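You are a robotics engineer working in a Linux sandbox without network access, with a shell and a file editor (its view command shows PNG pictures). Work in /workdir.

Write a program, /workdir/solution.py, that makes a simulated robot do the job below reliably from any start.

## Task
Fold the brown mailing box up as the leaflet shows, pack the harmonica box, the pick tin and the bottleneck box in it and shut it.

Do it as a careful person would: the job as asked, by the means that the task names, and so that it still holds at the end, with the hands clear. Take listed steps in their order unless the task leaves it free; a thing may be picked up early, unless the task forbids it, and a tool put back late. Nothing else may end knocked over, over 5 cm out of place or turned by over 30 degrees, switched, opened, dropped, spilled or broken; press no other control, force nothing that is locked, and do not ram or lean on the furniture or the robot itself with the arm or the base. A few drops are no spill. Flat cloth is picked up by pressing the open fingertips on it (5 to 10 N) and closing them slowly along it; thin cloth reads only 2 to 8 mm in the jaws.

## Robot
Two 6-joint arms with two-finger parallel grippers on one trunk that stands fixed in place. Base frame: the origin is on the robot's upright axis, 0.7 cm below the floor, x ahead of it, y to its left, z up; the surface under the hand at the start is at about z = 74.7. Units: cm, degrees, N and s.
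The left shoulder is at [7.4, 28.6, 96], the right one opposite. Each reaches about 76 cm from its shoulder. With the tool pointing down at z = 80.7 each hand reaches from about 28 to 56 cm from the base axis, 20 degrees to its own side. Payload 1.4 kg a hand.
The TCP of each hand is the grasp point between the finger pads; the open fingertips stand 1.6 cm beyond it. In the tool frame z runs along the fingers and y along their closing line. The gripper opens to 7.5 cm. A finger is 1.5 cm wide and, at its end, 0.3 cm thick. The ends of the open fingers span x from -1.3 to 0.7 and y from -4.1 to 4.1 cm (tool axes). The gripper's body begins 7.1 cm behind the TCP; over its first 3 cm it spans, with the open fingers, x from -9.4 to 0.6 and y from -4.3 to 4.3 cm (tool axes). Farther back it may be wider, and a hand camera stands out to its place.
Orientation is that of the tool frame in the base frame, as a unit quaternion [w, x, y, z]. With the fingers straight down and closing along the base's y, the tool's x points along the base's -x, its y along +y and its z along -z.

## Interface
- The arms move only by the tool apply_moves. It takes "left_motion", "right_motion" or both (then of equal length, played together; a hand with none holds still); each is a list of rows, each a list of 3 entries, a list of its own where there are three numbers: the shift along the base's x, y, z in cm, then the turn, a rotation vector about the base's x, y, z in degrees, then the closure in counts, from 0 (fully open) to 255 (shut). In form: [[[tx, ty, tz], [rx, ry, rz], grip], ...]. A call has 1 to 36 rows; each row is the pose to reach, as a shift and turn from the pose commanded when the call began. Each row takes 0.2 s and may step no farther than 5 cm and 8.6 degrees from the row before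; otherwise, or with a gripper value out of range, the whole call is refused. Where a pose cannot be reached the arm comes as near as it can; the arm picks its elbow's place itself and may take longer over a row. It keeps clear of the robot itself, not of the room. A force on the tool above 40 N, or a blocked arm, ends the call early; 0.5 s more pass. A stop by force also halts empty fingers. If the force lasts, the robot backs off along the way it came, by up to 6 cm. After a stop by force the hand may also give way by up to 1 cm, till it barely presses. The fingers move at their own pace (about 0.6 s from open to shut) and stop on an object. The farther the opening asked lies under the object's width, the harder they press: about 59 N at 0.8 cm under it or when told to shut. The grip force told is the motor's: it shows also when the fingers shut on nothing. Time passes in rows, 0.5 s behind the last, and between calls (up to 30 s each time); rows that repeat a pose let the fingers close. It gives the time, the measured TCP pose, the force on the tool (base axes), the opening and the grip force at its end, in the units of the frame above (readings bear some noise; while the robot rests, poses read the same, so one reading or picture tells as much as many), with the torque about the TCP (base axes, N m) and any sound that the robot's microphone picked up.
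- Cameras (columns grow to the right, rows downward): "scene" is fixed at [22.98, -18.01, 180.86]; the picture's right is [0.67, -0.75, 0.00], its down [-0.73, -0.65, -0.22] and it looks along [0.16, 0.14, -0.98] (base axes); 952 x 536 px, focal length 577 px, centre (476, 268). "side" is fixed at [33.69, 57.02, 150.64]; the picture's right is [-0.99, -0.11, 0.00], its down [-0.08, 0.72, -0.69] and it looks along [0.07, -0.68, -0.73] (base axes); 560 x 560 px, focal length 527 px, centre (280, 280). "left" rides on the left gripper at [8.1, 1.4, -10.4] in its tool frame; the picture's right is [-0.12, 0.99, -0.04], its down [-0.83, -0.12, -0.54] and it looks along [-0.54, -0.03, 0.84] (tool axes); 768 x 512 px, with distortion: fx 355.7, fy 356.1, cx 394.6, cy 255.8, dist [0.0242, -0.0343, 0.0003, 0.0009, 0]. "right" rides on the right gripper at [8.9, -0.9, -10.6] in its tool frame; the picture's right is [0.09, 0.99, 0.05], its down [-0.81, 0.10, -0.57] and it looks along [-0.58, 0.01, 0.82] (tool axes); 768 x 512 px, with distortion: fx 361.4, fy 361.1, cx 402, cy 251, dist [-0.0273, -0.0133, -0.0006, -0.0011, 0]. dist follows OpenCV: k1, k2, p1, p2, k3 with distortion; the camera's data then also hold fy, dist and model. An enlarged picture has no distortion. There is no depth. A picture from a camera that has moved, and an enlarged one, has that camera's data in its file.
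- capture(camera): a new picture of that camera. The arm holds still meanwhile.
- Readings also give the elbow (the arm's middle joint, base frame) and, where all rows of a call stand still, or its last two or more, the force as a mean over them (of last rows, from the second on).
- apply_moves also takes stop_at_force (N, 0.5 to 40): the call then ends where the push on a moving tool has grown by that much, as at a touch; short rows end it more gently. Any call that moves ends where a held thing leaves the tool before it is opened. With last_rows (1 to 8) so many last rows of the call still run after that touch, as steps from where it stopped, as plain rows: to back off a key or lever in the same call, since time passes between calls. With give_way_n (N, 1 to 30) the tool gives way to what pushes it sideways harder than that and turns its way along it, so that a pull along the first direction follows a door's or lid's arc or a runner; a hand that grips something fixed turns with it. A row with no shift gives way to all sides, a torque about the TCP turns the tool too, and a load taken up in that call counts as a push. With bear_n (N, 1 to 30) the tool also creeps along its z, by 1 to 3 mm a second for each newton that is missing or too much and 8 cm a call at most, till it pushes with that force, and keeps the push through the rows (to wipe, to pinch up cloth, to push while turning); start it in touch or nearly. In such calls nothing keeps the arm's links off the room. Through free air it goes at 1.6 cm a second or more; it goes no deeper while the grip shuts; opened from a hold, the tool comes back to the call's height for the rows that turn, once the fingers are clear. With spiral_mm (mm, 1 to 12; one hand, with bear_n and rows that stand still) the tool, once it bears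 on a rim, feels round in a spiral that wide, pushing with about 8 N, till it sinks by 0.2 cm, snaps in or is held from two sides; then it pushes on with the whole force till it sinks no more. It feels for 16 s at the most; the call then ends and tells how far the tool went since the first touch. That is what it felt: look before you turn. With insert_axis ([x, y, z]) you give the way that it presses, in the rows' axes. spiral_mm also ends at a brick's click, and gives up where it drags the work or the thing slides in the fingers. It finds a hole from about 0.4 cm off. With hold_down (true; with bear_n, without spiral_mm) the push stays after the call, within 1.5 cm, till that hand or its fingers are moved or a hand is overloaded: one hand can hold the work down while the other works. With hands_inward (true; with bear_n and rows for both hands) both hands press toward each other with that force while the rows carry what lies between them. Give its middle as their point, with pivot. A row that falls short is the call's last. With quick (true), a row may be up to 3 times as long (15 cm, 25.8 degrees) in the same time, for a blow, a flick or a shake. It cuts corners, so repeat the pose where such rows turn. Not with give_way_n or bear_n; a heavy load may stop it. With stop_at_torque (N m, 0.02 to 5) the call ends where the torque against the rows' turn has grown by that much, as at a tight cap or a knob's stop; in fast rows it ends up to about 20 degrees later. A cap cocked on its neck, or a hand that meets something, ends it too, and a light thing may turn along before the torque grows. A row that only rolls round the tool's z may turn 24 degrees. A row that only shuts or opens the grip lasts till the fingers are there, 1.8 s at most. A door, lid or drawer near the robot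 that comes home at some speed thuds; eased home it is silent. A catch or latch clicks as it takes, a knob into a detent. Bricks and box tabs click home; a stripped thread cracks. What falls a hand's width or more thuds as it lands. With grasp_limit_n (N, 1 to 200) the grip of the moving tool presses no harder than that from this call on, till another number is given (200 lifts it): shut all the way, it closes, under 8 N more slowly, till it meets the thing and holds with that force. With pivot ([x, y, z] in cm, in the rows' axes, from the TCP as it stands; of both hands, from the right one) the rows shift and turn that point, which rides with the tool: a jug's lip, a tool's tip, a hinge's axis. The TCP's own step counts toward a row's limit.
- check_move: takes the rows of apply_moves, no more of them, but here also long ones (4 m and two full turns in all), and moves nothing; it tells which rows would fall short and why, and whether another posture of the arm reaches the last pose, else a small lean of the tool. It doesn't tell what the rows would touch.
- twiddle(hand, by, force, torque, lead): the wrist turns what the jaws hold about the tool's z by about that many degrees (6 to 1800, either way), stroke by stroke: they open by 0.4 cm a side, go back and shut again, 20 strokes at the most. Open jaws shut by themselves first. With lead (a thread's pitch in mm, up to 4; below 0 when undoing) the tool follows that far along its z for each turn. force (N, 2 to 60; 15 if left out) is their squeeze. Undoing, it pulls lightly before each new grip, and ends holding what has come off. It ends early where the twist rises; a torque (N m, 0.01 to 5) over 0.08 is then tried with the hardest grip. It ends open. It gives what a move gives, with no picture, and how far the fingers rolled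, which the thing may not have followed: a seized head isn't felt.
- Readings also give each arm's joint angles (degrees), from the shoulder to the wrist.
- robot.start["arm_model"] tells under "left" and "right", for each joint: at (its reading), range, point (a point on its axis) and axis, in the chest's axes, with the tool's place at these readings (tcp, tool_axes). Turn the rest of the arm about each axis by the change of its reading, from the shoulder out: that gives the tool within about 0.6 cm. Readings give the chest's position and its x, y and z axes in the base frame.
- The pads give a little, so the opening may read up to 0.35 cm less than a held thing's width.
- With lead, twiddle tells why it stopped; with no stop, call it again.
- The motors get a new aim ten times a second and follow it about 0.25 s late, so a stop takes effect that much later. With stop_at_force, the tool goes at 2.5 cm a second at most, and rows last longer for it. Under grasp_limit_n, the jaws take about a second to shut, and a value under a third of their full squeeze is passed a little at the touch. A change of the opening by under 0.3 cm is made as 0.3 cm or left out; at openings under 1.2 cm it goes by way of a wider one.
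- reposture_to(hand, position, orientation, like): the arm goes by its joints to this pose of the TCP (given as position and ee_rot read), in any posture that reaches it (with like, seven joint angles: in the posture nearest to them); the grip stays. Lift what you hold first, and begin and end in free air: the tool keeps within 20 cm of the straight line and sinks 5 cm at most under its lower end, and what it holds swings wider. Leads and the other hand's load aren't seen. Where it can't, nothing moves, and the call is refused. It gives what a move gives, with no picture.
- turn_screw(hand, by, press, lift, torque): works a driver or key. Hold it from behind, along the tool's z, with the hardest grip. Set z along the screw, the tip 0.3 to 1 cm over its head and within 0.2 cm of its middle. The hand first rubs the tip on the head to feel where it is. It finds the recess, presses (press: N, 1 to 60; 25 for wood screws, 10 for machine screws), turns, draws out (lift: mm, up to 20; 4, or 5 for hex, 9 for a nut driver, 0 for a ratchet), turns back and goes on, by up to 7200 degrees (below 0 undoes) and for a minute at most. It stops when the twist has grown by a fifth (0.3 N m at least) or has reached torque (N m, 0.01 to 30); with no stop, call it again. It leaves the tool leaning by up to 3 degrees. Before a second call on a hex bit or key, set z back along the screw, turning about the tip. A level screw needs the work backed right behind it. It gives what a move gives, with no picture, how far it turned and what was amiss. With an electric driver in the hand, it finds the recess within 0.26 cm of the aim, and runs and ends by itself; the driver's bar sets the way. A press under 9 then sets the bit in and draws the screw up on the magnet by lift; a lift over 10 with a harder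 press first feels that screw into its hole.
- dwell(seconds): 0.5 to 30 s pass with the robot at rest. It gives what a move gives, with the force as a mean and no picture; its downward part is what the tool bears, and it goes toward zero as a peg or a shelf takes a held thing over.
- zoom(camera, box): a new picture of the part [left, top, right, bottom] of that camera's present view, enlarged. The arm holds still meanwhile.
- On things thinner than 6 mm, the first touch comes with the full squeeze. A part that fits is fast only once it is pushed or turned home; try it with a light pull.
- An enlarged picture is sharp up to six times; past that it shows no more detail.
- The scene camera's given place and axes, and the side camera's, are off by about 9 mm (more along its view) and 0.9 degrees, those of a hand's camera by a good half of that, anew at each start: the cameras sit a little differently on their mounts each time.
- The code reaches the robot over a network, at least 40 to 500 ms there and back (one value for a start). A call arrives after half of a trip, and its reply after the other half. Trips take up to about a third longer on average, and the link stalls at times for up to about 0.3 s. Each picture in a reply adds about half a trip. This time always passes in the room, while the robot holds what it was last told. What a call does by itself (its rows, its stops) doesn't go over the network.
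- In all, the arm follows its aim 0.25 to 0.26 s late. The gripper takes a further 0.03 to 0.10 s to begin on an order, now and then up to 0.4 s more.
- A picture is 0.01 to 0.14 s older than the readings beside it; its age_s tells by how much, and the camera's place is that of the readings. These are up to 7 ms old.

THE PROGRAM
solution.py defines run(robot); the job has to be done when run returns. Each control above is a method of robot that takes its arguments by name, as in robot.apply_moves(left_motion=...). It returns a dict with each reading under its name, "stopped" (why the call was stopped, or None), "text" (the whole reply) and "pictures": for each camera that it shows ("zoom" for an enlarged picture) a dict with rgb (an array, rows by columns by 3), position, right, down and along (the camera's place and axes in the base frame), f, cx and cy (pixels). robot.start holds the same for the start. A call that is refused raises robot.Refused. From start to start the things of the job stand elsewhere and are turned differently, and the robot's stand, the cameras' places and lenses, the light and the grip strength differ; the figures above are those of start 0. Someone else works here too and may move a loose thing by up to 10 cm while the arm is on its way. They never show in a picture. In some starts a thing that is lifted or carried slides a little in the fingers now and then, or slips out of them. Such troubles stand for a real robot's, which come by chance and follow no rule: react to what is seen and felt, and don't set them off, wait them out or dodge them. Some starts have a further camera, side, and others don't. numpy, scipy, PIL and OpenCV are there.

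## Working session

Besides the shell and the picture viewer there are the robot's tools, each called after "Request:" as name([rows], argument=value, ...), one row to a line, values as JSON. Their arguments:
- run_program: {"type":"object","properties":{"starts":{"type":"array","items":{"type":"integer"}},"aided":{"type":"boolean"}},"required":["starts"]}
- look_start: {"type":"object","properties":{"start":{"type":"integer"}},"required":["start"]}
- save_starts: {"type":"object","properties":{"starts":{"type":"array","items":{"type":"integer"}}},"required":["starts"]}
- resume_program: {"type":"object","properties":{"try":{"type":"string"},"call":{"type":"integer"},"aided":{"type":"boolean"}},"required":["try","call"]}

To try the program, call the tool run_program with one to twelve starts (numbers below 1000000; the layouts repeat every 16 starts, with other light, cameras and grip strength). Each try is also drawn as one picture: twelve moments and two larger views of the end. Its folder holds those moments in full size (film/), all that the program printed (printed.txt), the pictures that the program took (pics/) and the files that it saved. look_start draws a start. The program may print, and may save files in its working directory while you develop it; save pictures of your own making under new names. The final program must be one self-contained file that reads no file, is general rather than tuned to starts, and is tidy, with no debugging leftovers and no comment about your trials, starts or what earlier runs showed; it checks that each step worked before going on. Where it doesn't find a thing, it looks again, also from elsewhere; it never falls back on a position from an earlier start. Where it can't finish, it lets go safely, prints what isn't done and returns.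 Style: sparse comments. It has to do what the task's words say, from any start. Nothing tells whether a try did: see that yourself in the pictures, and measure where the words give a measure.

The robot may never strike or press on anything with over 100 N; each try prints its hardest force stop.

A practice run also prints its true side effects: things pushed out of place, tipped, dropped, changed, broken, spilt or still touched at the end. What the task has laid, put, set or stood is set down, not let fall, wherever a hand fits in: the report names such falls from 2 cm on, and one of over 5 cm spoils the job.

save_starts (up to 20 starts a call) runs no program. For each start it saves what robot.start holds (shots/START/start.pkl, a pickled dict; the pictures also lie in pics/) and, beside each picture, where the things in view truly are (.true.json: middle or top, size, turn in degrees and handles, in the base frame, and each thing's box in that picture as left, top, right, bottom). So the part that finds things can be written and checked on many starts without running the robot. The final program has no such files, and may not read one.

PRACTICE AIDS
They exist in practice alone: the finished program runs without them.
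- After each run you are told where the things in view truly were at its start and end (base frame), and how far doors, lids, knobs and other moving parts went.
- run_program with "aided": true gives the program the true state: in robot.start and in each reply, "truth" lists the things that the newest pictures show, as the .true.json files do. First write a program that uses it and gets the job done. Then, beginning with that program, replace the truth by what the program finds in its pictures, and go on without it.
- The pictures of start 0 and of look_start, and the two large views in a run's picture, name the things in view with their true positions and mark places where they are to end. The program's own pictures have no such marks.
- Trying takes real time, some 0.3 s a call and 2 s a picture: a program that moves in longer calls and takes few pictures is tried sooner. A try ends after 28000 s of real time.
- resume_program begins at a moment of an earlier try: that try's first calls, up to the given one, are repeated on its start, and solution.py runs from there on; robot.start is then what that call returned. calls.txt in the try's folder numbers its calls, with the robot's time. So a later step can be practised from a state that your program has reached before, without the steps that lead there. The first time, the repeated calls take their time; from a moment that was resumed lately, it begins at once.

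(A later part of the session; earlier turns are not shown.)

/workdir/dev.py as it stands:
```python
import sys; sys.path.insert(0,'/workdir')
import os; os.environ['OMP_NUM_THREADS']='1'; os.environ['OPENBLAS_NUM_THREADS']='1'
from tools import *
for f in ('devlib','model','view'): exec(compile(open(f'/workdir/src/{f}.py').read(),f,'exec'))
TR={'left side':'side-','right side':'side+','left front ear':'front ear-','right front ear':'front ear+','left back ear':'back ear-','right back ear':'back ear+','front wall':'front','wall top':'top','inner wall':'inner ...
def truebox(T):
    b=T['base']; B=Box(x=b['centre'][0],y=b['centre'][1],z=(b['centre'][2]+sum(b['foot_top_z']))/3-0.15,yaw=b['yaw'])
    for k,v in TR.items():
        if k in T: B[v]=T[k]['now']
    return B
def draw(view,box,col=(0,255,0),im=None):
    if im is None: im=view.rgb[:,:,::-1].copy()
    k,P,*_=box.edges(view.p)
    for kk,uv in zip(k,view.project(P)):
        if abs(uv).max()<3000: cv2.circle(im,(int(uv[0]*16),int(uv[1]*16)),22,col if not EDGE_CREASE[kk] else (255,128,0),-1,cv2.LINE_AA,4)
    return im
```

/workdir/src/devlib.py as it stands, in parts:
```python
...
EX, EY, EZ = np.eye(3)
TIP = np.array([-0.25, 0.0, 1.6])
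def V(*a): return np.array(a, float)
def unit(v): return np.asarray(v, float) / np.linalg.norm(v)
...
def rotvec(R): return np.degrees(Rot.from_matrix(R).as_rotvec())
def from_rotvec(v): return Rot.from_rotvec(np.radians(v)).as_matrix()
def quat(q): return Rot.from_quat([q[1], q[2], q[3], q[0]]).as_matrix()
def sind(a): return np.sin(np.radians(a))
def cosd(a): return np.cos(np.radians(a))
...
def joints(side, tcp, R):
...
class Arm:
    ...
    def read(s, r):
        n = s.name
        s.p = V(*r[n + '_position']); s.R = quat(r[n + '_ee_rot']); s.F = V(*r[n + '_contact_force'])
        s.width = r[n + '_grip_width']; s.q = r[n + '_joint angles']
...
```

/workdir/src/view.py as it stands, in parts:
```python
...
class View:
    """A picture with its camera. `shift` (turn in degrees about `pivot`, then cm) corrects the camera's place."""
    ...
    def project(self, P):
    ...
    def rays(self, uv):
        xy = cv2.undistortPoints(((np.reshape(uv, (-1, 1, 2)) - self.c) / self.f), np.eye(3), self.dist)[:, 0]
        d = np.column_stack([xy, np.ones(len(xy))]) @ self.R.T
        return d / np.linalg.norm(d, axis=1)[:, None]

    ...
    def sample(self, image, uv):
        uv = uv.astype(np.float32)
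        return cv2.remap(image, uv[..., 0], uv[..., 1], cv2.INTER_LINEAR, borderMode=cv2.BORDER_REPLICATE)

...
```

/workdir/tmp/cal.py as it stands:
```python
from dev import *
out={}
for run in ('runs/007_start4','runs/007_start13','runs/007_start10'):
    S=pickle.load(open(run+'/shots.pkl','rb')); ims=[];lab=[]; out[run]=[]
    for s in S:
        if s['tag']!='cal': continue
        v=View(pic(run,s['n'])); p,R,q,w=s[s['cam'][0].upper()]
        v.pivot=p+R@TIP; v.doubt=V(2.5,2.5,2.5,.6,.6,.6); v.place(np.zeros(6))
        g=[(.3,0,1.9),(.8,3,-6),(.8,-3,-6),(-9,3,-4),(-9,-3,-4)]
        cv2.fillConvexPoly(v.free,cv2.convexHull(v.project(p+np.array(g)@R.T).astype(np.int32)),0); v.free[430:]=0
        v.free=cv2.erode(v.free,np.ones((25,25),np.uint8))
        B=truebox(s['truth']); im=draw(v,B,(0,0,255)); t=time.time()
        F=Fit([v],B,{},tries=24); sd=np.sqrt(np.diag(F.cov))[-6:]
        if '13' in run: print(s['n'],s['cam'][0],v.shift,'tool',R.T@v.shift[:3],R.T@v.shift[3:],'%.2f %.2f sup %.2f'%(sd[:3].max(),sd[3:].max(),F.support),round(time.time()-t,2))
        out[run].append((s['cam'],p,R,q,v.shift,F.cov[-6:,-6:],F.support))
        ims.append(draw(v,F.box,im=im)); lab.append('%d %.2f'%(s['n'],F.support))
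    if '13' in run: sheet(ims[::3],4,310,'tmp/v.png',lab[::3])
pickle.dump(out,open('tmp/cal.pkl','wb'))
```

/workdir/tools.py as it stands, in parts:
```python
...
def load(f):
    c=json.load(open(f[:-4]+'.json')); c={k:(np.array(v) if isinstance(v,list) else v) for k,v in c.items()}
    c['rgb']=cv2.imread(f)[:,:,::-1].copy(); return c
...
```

View /workdir/tmp/v.png

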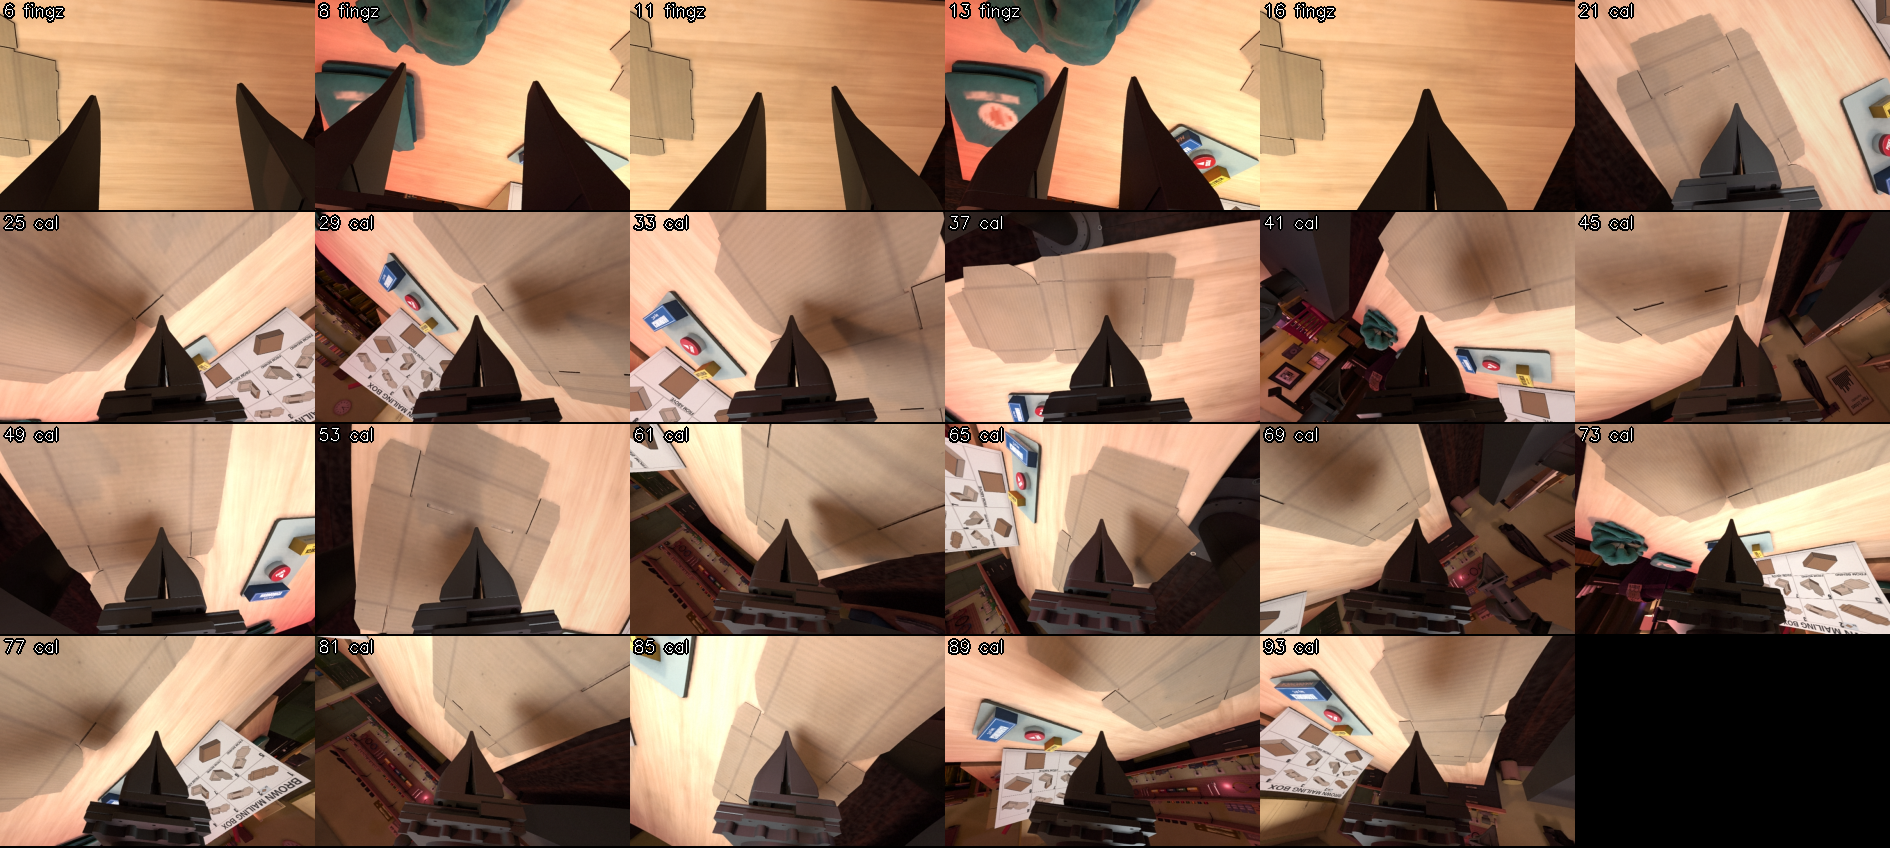

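```bash
cd /workdir; printf '#!/bin/bash\ncd /workdir; OMP_NUM_THREADS=1 OPENBLAS_NUM_THREADS=1 PYTHONPATH=/workdir:$PYTHONPATH python3 "$@"\n' > py; chmod +x py; ./py tmp/cal.py
```

```text
21 l [ 1.09  2.42 -0.15 -0.45  0.41 -0.52] tool [ 2.01 -0.68  1.6 ] [-0.22 -0.69  0.35] 0.16 0.04 sup 0.72 0.05
23 l [ 1.06  1.33 -1.15  0.16  0.15 -0.23] tool [-0.76  0.57  1.83] [-0.05  0.06  0.31] 0.16 0.07 sup 0.68 0.05
25 l [ 0.25  1.31 -1.63 -0.19  0.13 -0.32] tool [1.18 0.52 1.66] [ 0.28 -0.15  0.24] 0.36 0.17 sup 0.68 0.04
27 l [-1.52  0.63 -0.65 -0.24 -0.62  0.05] tool [ 1.4  -0.69  0.83] [-0.27 -0.6  -0.11] 0.12 0.04 sup 0.77 0.06
29 l [ 0.77 -0.15 -1.5   0.26  0.44  0.04] tool [-0.25  0.39  1.62] [-0.48  0.18 -0.07] 0.20 0.09 sup 0.72 0.04
31 l [ 1.68  0.45 -1.65 -0.23  0.61 -0.77] tool [1.47 0.26 1.88] [ 0.5  -0.81  0.34] 0.18 0.05 sup 0.86 0.04
33 l [ 0.43  0.31 -1.28  0.54  0.57 -0.07] tool [-0.62  0.36  1.19] [-0.78  0.06 -0.  ] 0.23 0.04 sup 0.76 0.04
35 l [-0.19  0.57 -1.24  0.26  0.03  0.1 ] tool [-0.42  0.44  1.24] [-0.11 -0.25 -0.08] 0.24 0.09 sup 0.73 0.05
37 l [-1.61  0.26 -0.17  0.16 -0.54  0.07] tool [ 1.56 -0.15  0.47] [-0.27 -0.49 -0.13] 0.10 0.04 sup 0.73 0.05
39 l [ 0.97 -0.79 -0.83  0.51  0.64 -0.02] tool [-0.42 -0.62  1.29] [-0.77 -0.05 -0.27] 1.48 0.32 sup 0.74 0.04
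41 l [-0.62 -0.22 -0.61  0.06  0.14  0.14] tool [ 0.42 -0.27  0.75] [ 0.01  0.05 -0.2 ] 0.26 0.12 sup 0.77 0.04
43 l [-0.58  0.24 -1.54 -0.12 -0.23  0.16] tool [1.   0.37 1.28] [ 0.   -0.29 -0.1 ] 0.17 0.07 sup 0.70 0.05
45 l [-1.59  0.96 -0.05  0.37 -0.26  0.11] tool [-0.32  1.6   0.89] [ 0.06 -0.34 -0.31] 0.30 0.09 sup 0.73 0.04
47 l [-0.43  2.25 -0.4  -0.47 -0.19 -0.36] tool [1.93 0.24 1.27] [-0.   -0.62  0.05] 0.38 0.11 sup 0.79 0.04
49 l [ 0.01  1.5  -0.79 -0.4   0.38 -0.15] tool [ 1.38 -0.5   0.85] [ 0.24 -0.51  0.11] 0.20 0.06 sup 0.78 0.04
51 l [ 0.14 -0.25 -1.23  0.36  0.42  0.11] tool [0.07 0.35 1.21] [-0.5   0.19 -0.18] 0.30 0.09 sup 0.67 0.04
53 l [-0.88  2.05 -0.18 -0.55 -0.05 -0.17] tool [ 1.96 -0.67  0.84] [-0.03 -0.57  0.1 ] 0.23 0.04 sup 0.74 0.05
55 l [ 0.41  0.3  -1.78 -0.7  -0.12 -0.04] tool [ 0.82 -0.87  1.42] [-0.43 -0.51 -0.24] 0.21 0.06 sup 0.72 0.05
59 r [ 1.32 -1.32 -0.75 -0.14 -0.14 -0.74] tool [-1.76  0.97 -0.13] [-0.51 -0.29  0.49] 0.19 0.07 sup 0.78 0.05
61 r [ 1.55  0.07 -0.54  0.26  0.86 -0.31] tool [ 0.14 -1.05  1.26] [-0.74  0.01  0.6 ] 0.20 0.11 sup 0.78 0.04
63 r [ 0.49  1.98 -4.24 -0.19  0.07  0.31] tool [2.5 1.5 3.7] [ 0.06 -0.06 -0.36] 0.51 0.14 sup 0.62 0.04
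65 r [ 2.34 -0.29 -1.12  0.62  0.4  -0.84] tool [-0.48 -1.27  2.23] [-0.7   0.01  0.87] 0.20 0.04 sup 0.69 0.05
67 r [ 1.55 -0.12  0.33  0.31  0.4  -0.24] tool [-1.55 -0.37  0.09] [-0.23  0.11  0.5 ] 0.15 0.09 sup 0.76 0.05
69 r [ 0.92 -0.1  -0.03 -0.03  0.72 -0.67] tool [-0.67 -0.6  -0.22] [-0.24  0.04  0.95] 0.23 0.12 sup 0.77 0.04
71 r [ 1.07 -0.44 -0.79  0.4   0.64 -0.99] tool [-0.38 -1.21  0.59] [-0.63 -0.05  1.08] 0.19 0.05 sup 0.77 0.05
73 r [ 2.16 -1.23 -0.59  0.08 -0.27 -0.81] tool [-2.02  0.89  1.28] [ 0.   -0.11  0.85] 0.17 0.08 sup 0.81 0.05
75 r [ 0.09 -1.03 -0.45  0.18  1.01 -0.23] tool [ 1.08  0.11 -0.27] [-0.62 -0.43  0.72] 0.09 0.04 sup 0.61 0.05
77 r [ 1.99 -1.4  -0.29  0.16 -0.3  -0.6 ] tool [-2.12  0.92  0.81] [-0.35 -0.28  0.53] 0.42 0.08 sup 0.81 0.04
79 r [ 1.09 -0.7  -0.24  0.67  0.55 -0.61] tool [-0.61 -1.17 -0.02] [-0.7  -0.07  0.8 ] 0.16 0.05 sup 0.64 0.05
81 r [ 1.45  0.41 -0.19  0.12  0.88 -0.16] tool [-0.12 -1.07  1.06] [-0.75  0.04  0.49] 0.25 0.09 sup 0.81 0.05
83 r [ 1.57 -0.55 -0.02  0.39  0.19 -0.53] tool [-1.66 -0.16 -0.05] [-0.32 -0.05  0.6 ] 0.13 0.03 sup 0.69 0.05
85 r [ 1.68 -0.95 -1.29  0.3   0.58 -1.31] tool [ 0.41 -1.24  1.92] [-1.    0.01  1.07] 0.18 0.04 sup 0.78 0.05
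87 r [ 1.81 -1.3  -1.08  0.23  0.42 -1.53] tool [ 0.2  -1.71  1.78] [-1.09  0.18  1.16] 0.22 0.04 sup 0.84 0.04
89 r [ 1.32 -0.67 -0.03  0.8   0.38 -0.17] tool [-0.98 -1.1   0.18] [-0.72 -0.01  0.55] 0.15 0.07 sup 0.69 0.05
91 r [ 1.92 -0.25 -0.87  0.38  0.79 -0.61] tool [ 0.4  -1.13  1.75] [-0.8  -0.15  0.69] 0.21 0.05 sup 0.77 0.05
93 r [ 1.48 -0.61 -0.21  0.73  0.71 -0.34] tool [-0.36 -1.5   0.49] [-0.82 -0.06  0.69] 0.20 0.07 sup 0.72 0.05
```

View /workdir/tmp/v.png

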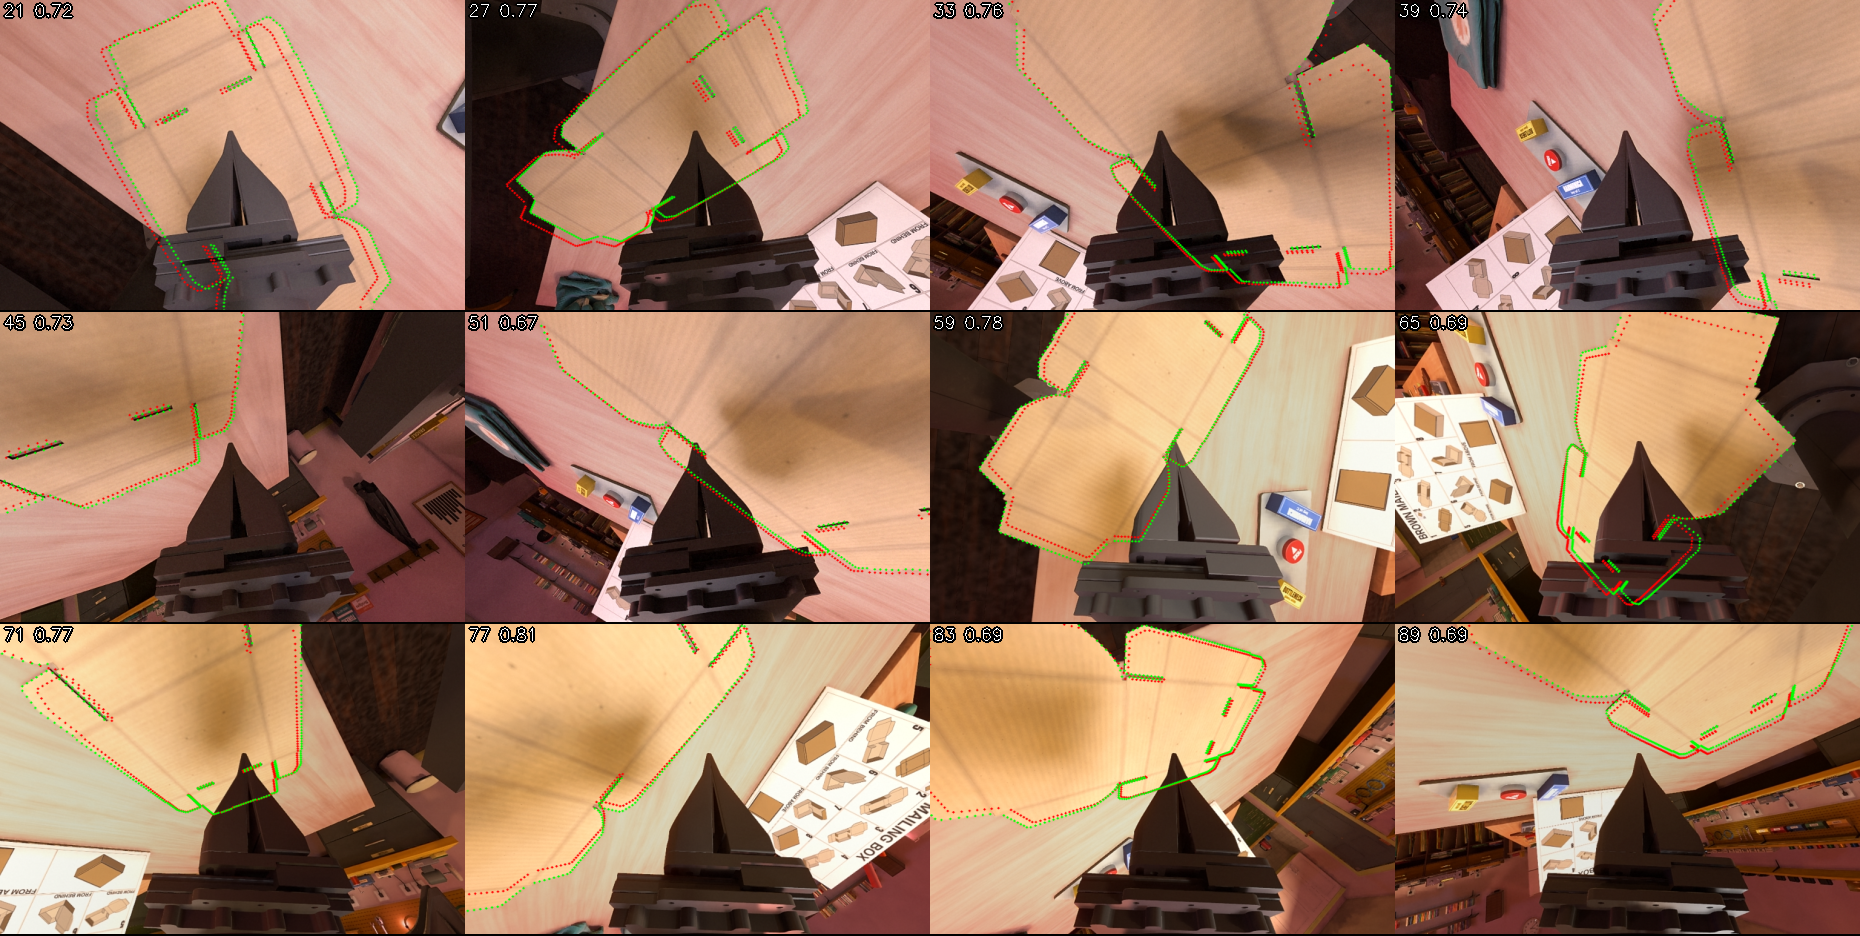

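```bash
cd /workdir; cat > tmp/cal2.py <<'EOF'
from dev import *
D=pickle.load(open('tmp/cal.pkl','rb'))
def chain(side,tcp,R):
    q,_=joints(side,tcp,R); b=V(6,30*side,96); r=V(cosd(q[0]),sind(q[0]),0); n=np.cross(EZ,r)
    sh=b+2*r; el=sh+26.4*(r*sind(q[1])+EZ*cosd(q[1])); w=tcp-R@V(4.4,0,16.67); z=R[:,2]; d=unit(z-n*(z@n)); k=w-7.4*d
    pts=[b,sh,el,k,w,w]; ax=[EZ,n,n,n,np.cross(n,d),z]
    ms=[(1.3,(sh+el)/2),(0.9,(el+k)/2),(0.45,k+5*d-5*np.cross(n,d)),(0.35,w+3*z),(0.7,tcp+R@V(-4.2,0,-7.5))]
    tau=[0]+[sum(np.cross(c-pts[j],-EZ*m*0.098)@ax[j] for m,c in ms[j-1:]) for j in range(1,6)]
    return pts,ax,tau
for run,L in D.items():
  for cam in ('left','right'):
    A=[];Y=[];W=[];T=[]
    for c,p,R,q,sh,cov,sup in L:
        if c!=cam or np.sqrt(np.diag(cov))[:3].max()>0.45: continue
        pts,ax,tau=chain(1 if c=='left' else -1,p,R); tip=p+R@TIP
        J=np.array([np.r_[a,np.radians(np.cross(a,tip-o))] for a,o in zip(ax,pts)]).T
        M=np.zeros((6,6)); M[:3,:3]=R; M[3:,3:]=R
        tau=np.array(tau); 
        A.append(np.hstack([J,J*tau,J*np.tanh(tau/V(1,.2,.2,.1,.05,.004)),M,np.eye(6)])); Y.append(sh); T.append(tau)
        W.append(np.linalg.cholesky(np.linalg.inv(cov+np.diag(V(.1,.1,.1,.03,.03,.03)**2)+J@np.diag(V(.2,.05,.05,.1,.1,.4)**2)@J.T)).T)
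    sd=np.r_[[1]*6,[0,.1,.1,.5,.5,5],[0,.3,.3,.5,.5,.5],[.5]*3,[.4]*3,[0.05,.05,.3,.1,.1,.1]]
    AA=np.vstack([w@a*sd for w,a in zip(W,A)]); YY=np.concatenate([w@y for w,y in zip(W,Y)])
    x=np.linalg.solve(AA.T@AA+np.eye(len(sd)),AA.T@YY)*sd
    res=np.array([y-a@x for a,y in zip(A,Y)])
    print(run,cam,len(A),'raw',np.sqrt((np.array(Y)**2).mean(0)),'res',res.std(0),'chi',np.std(YY-AA@(x/np.maximum(sd,1e-9))).round(2))
    print('   off',x[:6],'comp',x[6:12],'play',x[12:18],'mount',x[18:24])
    if '13' in run and cam=='left':
        for r,t in zip(res,T): print('      ',r,t)
EOF
./py tmp/cal2.py
```

```text
runs/007_start4 left 17 raw [0.9  2.37 1.54 0.63 0.84 0.81] res [0.1  0.16 0.18 0.06 0.14 0.07] chi 0.77
   off [ 0.71  0.66 -0.82  1.35  1.62  1.32] comp [ 0.   -0.    0.1   0.29  0.24  0.09] play [ 0.    0.06 -0.07  0.25  0.03  0.1 ] mount [ 0.08 -0.06  0.27 -0.55  0.5   0.34]
runs/007_start4 right 18 raw [3.25 1.39 0.3  0.6  1.21 0.7 ] res [0.21 0.2  0.25 0.09 0.13 0.12] chi 1.06
   off [-0.09  0.2  -0.13  2.43  1.38 -0.33] comp [ 0.    0.03 -0.01  0.5   0.08  0.13] play [ 0.    0.02 -0.01  0.16 -0.05  0.  ] mount [-0.07 -0.03 -0.04  0.14 -0.37  0.01]
runs/007_start13 left 17 raw [0.95 1.17 1.11 0.37 0.37 0.28] res [0.21 0.19 0.31 0.07 0.18 0.13] chi 1.12
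   off [ 1.04 -0.48 -0.09  0.05  1.    1.63] comp [0.   0.07 0.09 0.24 0.34 0.04] play [ 0.   -0.04 -0.01  0.21  0.01  0.16] mount [ 0.37 -0.22  0.46 -0.19 -0.45 -0.25]
       [ 0.43  0.01  0.23  0.04  0.08 -0.08] [ 0.    8.35  4.28  0.28  0.46 -0.  ]
       [ 0.05 -0.14 -0.02 -0.07 -0.   -0.11] [0.   9.27 5.33 0.57 0.39 0.  ]
       [-0.01 -0.28 -0.45  0.02  0.08  0.01] [ 0.   10.89  5.13  0.59  0.2  -0.  ]
       [-0.22 -0.53  0.18 -0.06 -0.28  0.09] [ 0.    9.11  4.77  0.    0.06 -0.  ]
       [ 0.04 -0.1  -0.21  0.09  0.12 -0.03] [ 0.    8.12  5.02  1.17 -0.02  0.01]
       [ 0.53 -0.39 -0.35  0.01  0.17 -0.32] [ 0.    8.75  5.22  1.07  0.1  -0.01]
       [ 0.23  0.18 -0.04  0.13  0.25 -0.13] [ 0.    9.39  4.77  0.77 -0.08  0.  ]
       [-0.09 -0.35 -0.09 -0.1  -0.39  0.23] [ 0.   11.24  5.16  0.34  0.05  0.  ]
       [-0.05 -0.28  0.58 -0.04 -0.09  0.01] [ 0.    8.48  4.61 -0.12 -0.02 -0.  ]
       [ 0.29 -0.4   0.38 -0.06  0.07 -0.07] [ 0.    9.91  5.26  0.52 -0.37  0.01]
       [-0.12 -0.11 -0.23 -0.06 -0.21  0.04] [ 0.    8.87  5.36  0.69 -0.15  0.  ]
       [-0.33  0.01  0.3  -0.02 -0.16  0.17] [ 0.    8.66  3.84 -0.52  0.24 -0.  ]
       [-0.11 -0.06  0.15 -0.01 -0.06  0.09] [ 0.    8.79  4.79  0.22  0.43 -0.01]
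       [ 0.11 -0.2   0.24  0.09  0.17  0.01] [ 0.    9.34  4.68  0.34  0.1  -0.  ]
       [ 0.03 -0.14  0.01  0.15  0.16 -0.01] [ 0.    9.18  4.88  0.96 -0.15  0.01]
       [-0.06  0.12  0.41 -0.03  0.08  0.05] [ 0.    9.21  4.05  0.02  0.27 -0.  ]
       [ 0.05  0.07 -0.59  0.01 -0.24  0.17] [ 0.    3.79  5.27  1.17 -0.17 -0.01]
runs/007_start13 right 17 raw [1.57 0.8  0.65 0.41 0.6  0.73] res [0.06 0.2  0.18 0.08 0.07 0.05] chi 0.62
   off [ 0.32 -1.21  0.59 -2.16 -0.43  0.72] comp [ 0.    0.09  0.    0.41  0.37 -0.02] play [ 0.   -0.11  0.05  0.13  0.02  0.05] mount [-0.31  0.43  0.21 -0.55 -0.29  0.83]
runs/007_start10 left 15 raw [0.55 1.27 0.41 0.12 0.52 0.43] res [0.18 0.19 0.22 0.08 0.15 0.08] chi 0.94
   off [ 0.33 -0.14 -0.33  0.59  0.77 -0.06] comp [0.   0.03 0.15 0.28 0.32 0.05] play [ 0.   -0.01 -0.03  0.16 -0.06  0.07] mount [-0.41  0.07 -0.03 -0.08  0.11 -0.  ]
runs/007_start10 right 17 raw [1.73 1.58 1.35 0.63 0.27 0.25] res [0.08 0.16 0.15 0.09 0.11 0.05] chi 0.74
   off [-0.28 -1.23  0.75 -2.25 -1.39 -1.74] comp [ 0.    0.07  0.05  0.13  0.39 -0.  ] play [ 0.   -0.11  0.07  0.19  0.01  0.15] mount [-0.27 -0.09 -0.42  0.4  -0.1  -0.05]
```

```bash
cd /workdir; python3 - <<'EOF'
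s=open('tmp/cal2.py').read()
s=s.replace("    A=[];Y=[];W=[];T=[]\n","    A=[];Y=[];W=[];T=[];prev=None\n")
s=s.replace("        if c!=cam or np.sqrt(np.diag(cov))[:3].max()>0.45: continue\n","""        if c!=cam: continue
        side=1 if c=='left' else -1
        if prev is None: dq=np.zeros(6)
        else:
            R1=from_rotvec(rotvec(prev[1]@R.T)*0.15)@R; t1=(p+R@TIP)*.85+.15*(prev[0]+prev[1]@TIP)
            dq=np.tanh((joints(side,p,R)[0]-joints(side,t1-R1@TIP,R1)[0])/0.3)
        prev=(p,R)
        if np.sqrt(np.diag(cov))[:3].max()>0.45: continue
""")
s=s.replace("M,np.eye(6)]","M,np.eye(6),J*dq]").replace("[0.05,.05,.3,.1,.1,.1]]","[0.2,.2,.3,.1,.1,.1],[.3]*6]").replace("'mount',x[18:24])","'dir',x[30:],'base',x[24:30])").replace("if '13' in run and","if 0 and")
open('tmp/cal2.py','w').write(s)
EOF
./py tmp/cal2.py
cat > tmp/tips.py <<'EOF'
from dev import *
def find_tip(v,p,R,y):
    c=v.project(p+R@V(0.3,y,1.6)); k=v.f[0]/14.3
    up=unit(c-v.project(p+R@V(0.4,y+0.25*np.sign(y),0.6))); rt=V(-up[1],up[0])
    a=np.arange(-1.8,1.8,0.02); b=np.arange(1.8,-3,-0.02)
    G=c+k*(a[None,:,None]*rt+b[:,None,None]*up)
    im=v.sample(v.rgb,G); gr=im[...,0].astype(np.uint8)
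    t,m=cv2.threshold(gr,0,1,cv2.THRESH_BINARY_INV+cv2.THRESH_OTSU)
    n,l,st,_=cv2.connectedComponentsWithStats(m); i=1+np.argmax(st[1:,4]); m=l==i
    top=st[i,1]
    if top<3: return None,im
    w=m[top+10].sum()*0.02; w2=m[top+50].sum()*0.02
    if not(w<0.7 and w2<1.6): return None,im
    x=np.flatnonzero(m[top+4]).mean()
    return c+k*((a[0]+x*0.02)*rt+(b[top]+0.01)*up),im
O=[];ims=[]
for s in range(32):
    d=pickle.load(open(f'shots/{s}/start.pkl','rb'))
    for h in ('left','right'):
        v=View(d['pictures'][h]); R=quat(d[h+'_ee_rot']); p=V(*d[h+'_position'])
        r=[find_tip(v,p,R,y) for y in (-3.87,3.87)]
        if r[0][0] is None or r[1][0] is None: continue
        ra=v.rays(np.array([r[0][0],r[1][0]]))@R; o=(v.p-p)@R
        t=np.linalg.lstsq(np.c_[-ra[0],ra[1]],V(0,7.74,0),rcond=None)[0]
        O.append(o+(ra[0]*t[0]+ra[1]*t[1])/2)
O=np.array(O); print(len(O),O.mean(0),O.std(0))
EOF
./py tmp/tips.py
```

```text
runs/007_start4 left 17 raw [0.9  2.37 1.54 0.63 0.84 0.81] res [0.09 0.16 0.13 0.06 0.09 0.06] chi 0.66
   off [ 0.74  0.73 -0.82  1.32  1.71  1.33] comp [ 0.   -0.    0.08  0.22  0.12  0.12] play [ 0.    0.07 -0.07  0.33  0.06  0.07] dir [-0.15  0.01  0.09  0.11  0.05 -0.04] base [ 0.11 -0.12 -0.49  0.51  0.18 -0.01]
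runs/007_start4 right 18 raw [3.25 1.39 0.3  0.6  1.21 0.7 ] res [0.2  0.21 0.18 0.08 0.12 0.1 ] chi 0.94
   off [-0.11  0.36 -0.42  2.37  1.15 -0.17] comp [0.   0.02 0.04 0.33 0.04 0.12] play [ 0.    0.03 -0.04  0.21 -0.02 -0.05] dir [-0.15 -0.    0.03 -0.03 -0.06 -0.02] base [-0.39 -0.21  0.24  0.68  0.02  0.01]
runs/007_start13 left 17 raw [0.95 1.17 1.11 0.37 0.37 0.28] res [0.16 0.19 0.25 0.08 0.13 0.1 ] chi 0.87
   off [ 1.03 -0.07 -0.27  0.41  1.21  1.6 ] comp [0.   0.07 0.04 0.05 0.25 0.08] play [ 0.   -0.01 -0.02  0.31  0.05  0.1 ] dir [-0.16  0.02  0.14  0.03  0.04 -0.04] base [-0.04 -0.62  0.    0.03 -0.27  0.08]
runs/007_start13 right 17 raw [1.57 0.8  0.65 0.41 0.6  0.73] res [0.06 0.18 0.1  0.07 0.04 0.05] chi 0.5
   off [ 0.32 -0.94  0.59 -2.07 -0.58  0.83] comp [ 0.    0.08 -0.02  0.39  0.38 -0.05] play [ 0.   -0.08  0.05  0.12  0.09 -0.01] dir [-0.14 -0.02 -0.03 -0.02 -0.03 -0.04] base [-0.07 -0.35 -0.05 -0.2  -0.39 -0.04]
runs/007_start10 left 15 raw [0.55 1.27 0.41 0.12 0.52 0.43] res [0.16 0.19 0.2  0.1  0.1  0.06] chi 0.82
   off [ 0.36  0.25 -0.31  0.6   0.85 -0.02] comp [0.   0.01 0.11 0.19 0.25 0.08] play [ 0.    0.02 -0.03  0.28 -0.04  0.06] dir [-0.14  0.02  0.08  0.14  0.01 -0.02] base [-0.03 -0.3  -0.23  0.39  0.09  0.03]
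runs/007_start10 right 17 raw [1.73 1.58 1.35 0.63 0.27 0.25] res [0.09 0.14 0.1  0.07 0.08 0.04] chi 0.66
   off [-0.29 -1.01  0.72 -2.13 -1.54 -1.62] comp [ 0.    0.07  0.03  0.13  0.37 -0.02] play [ 0.   -0.09  0.06  0.17  0.03  0.09] dir [-0.15 -0.04 -0.01  0.01  0.06  0.02] base [-0.06 -0.42 -0.56 -0.51 -0.07  0.01]
35 [ 0.1  -0.07  2.2 ] [0.78 0.44 0.96]
```

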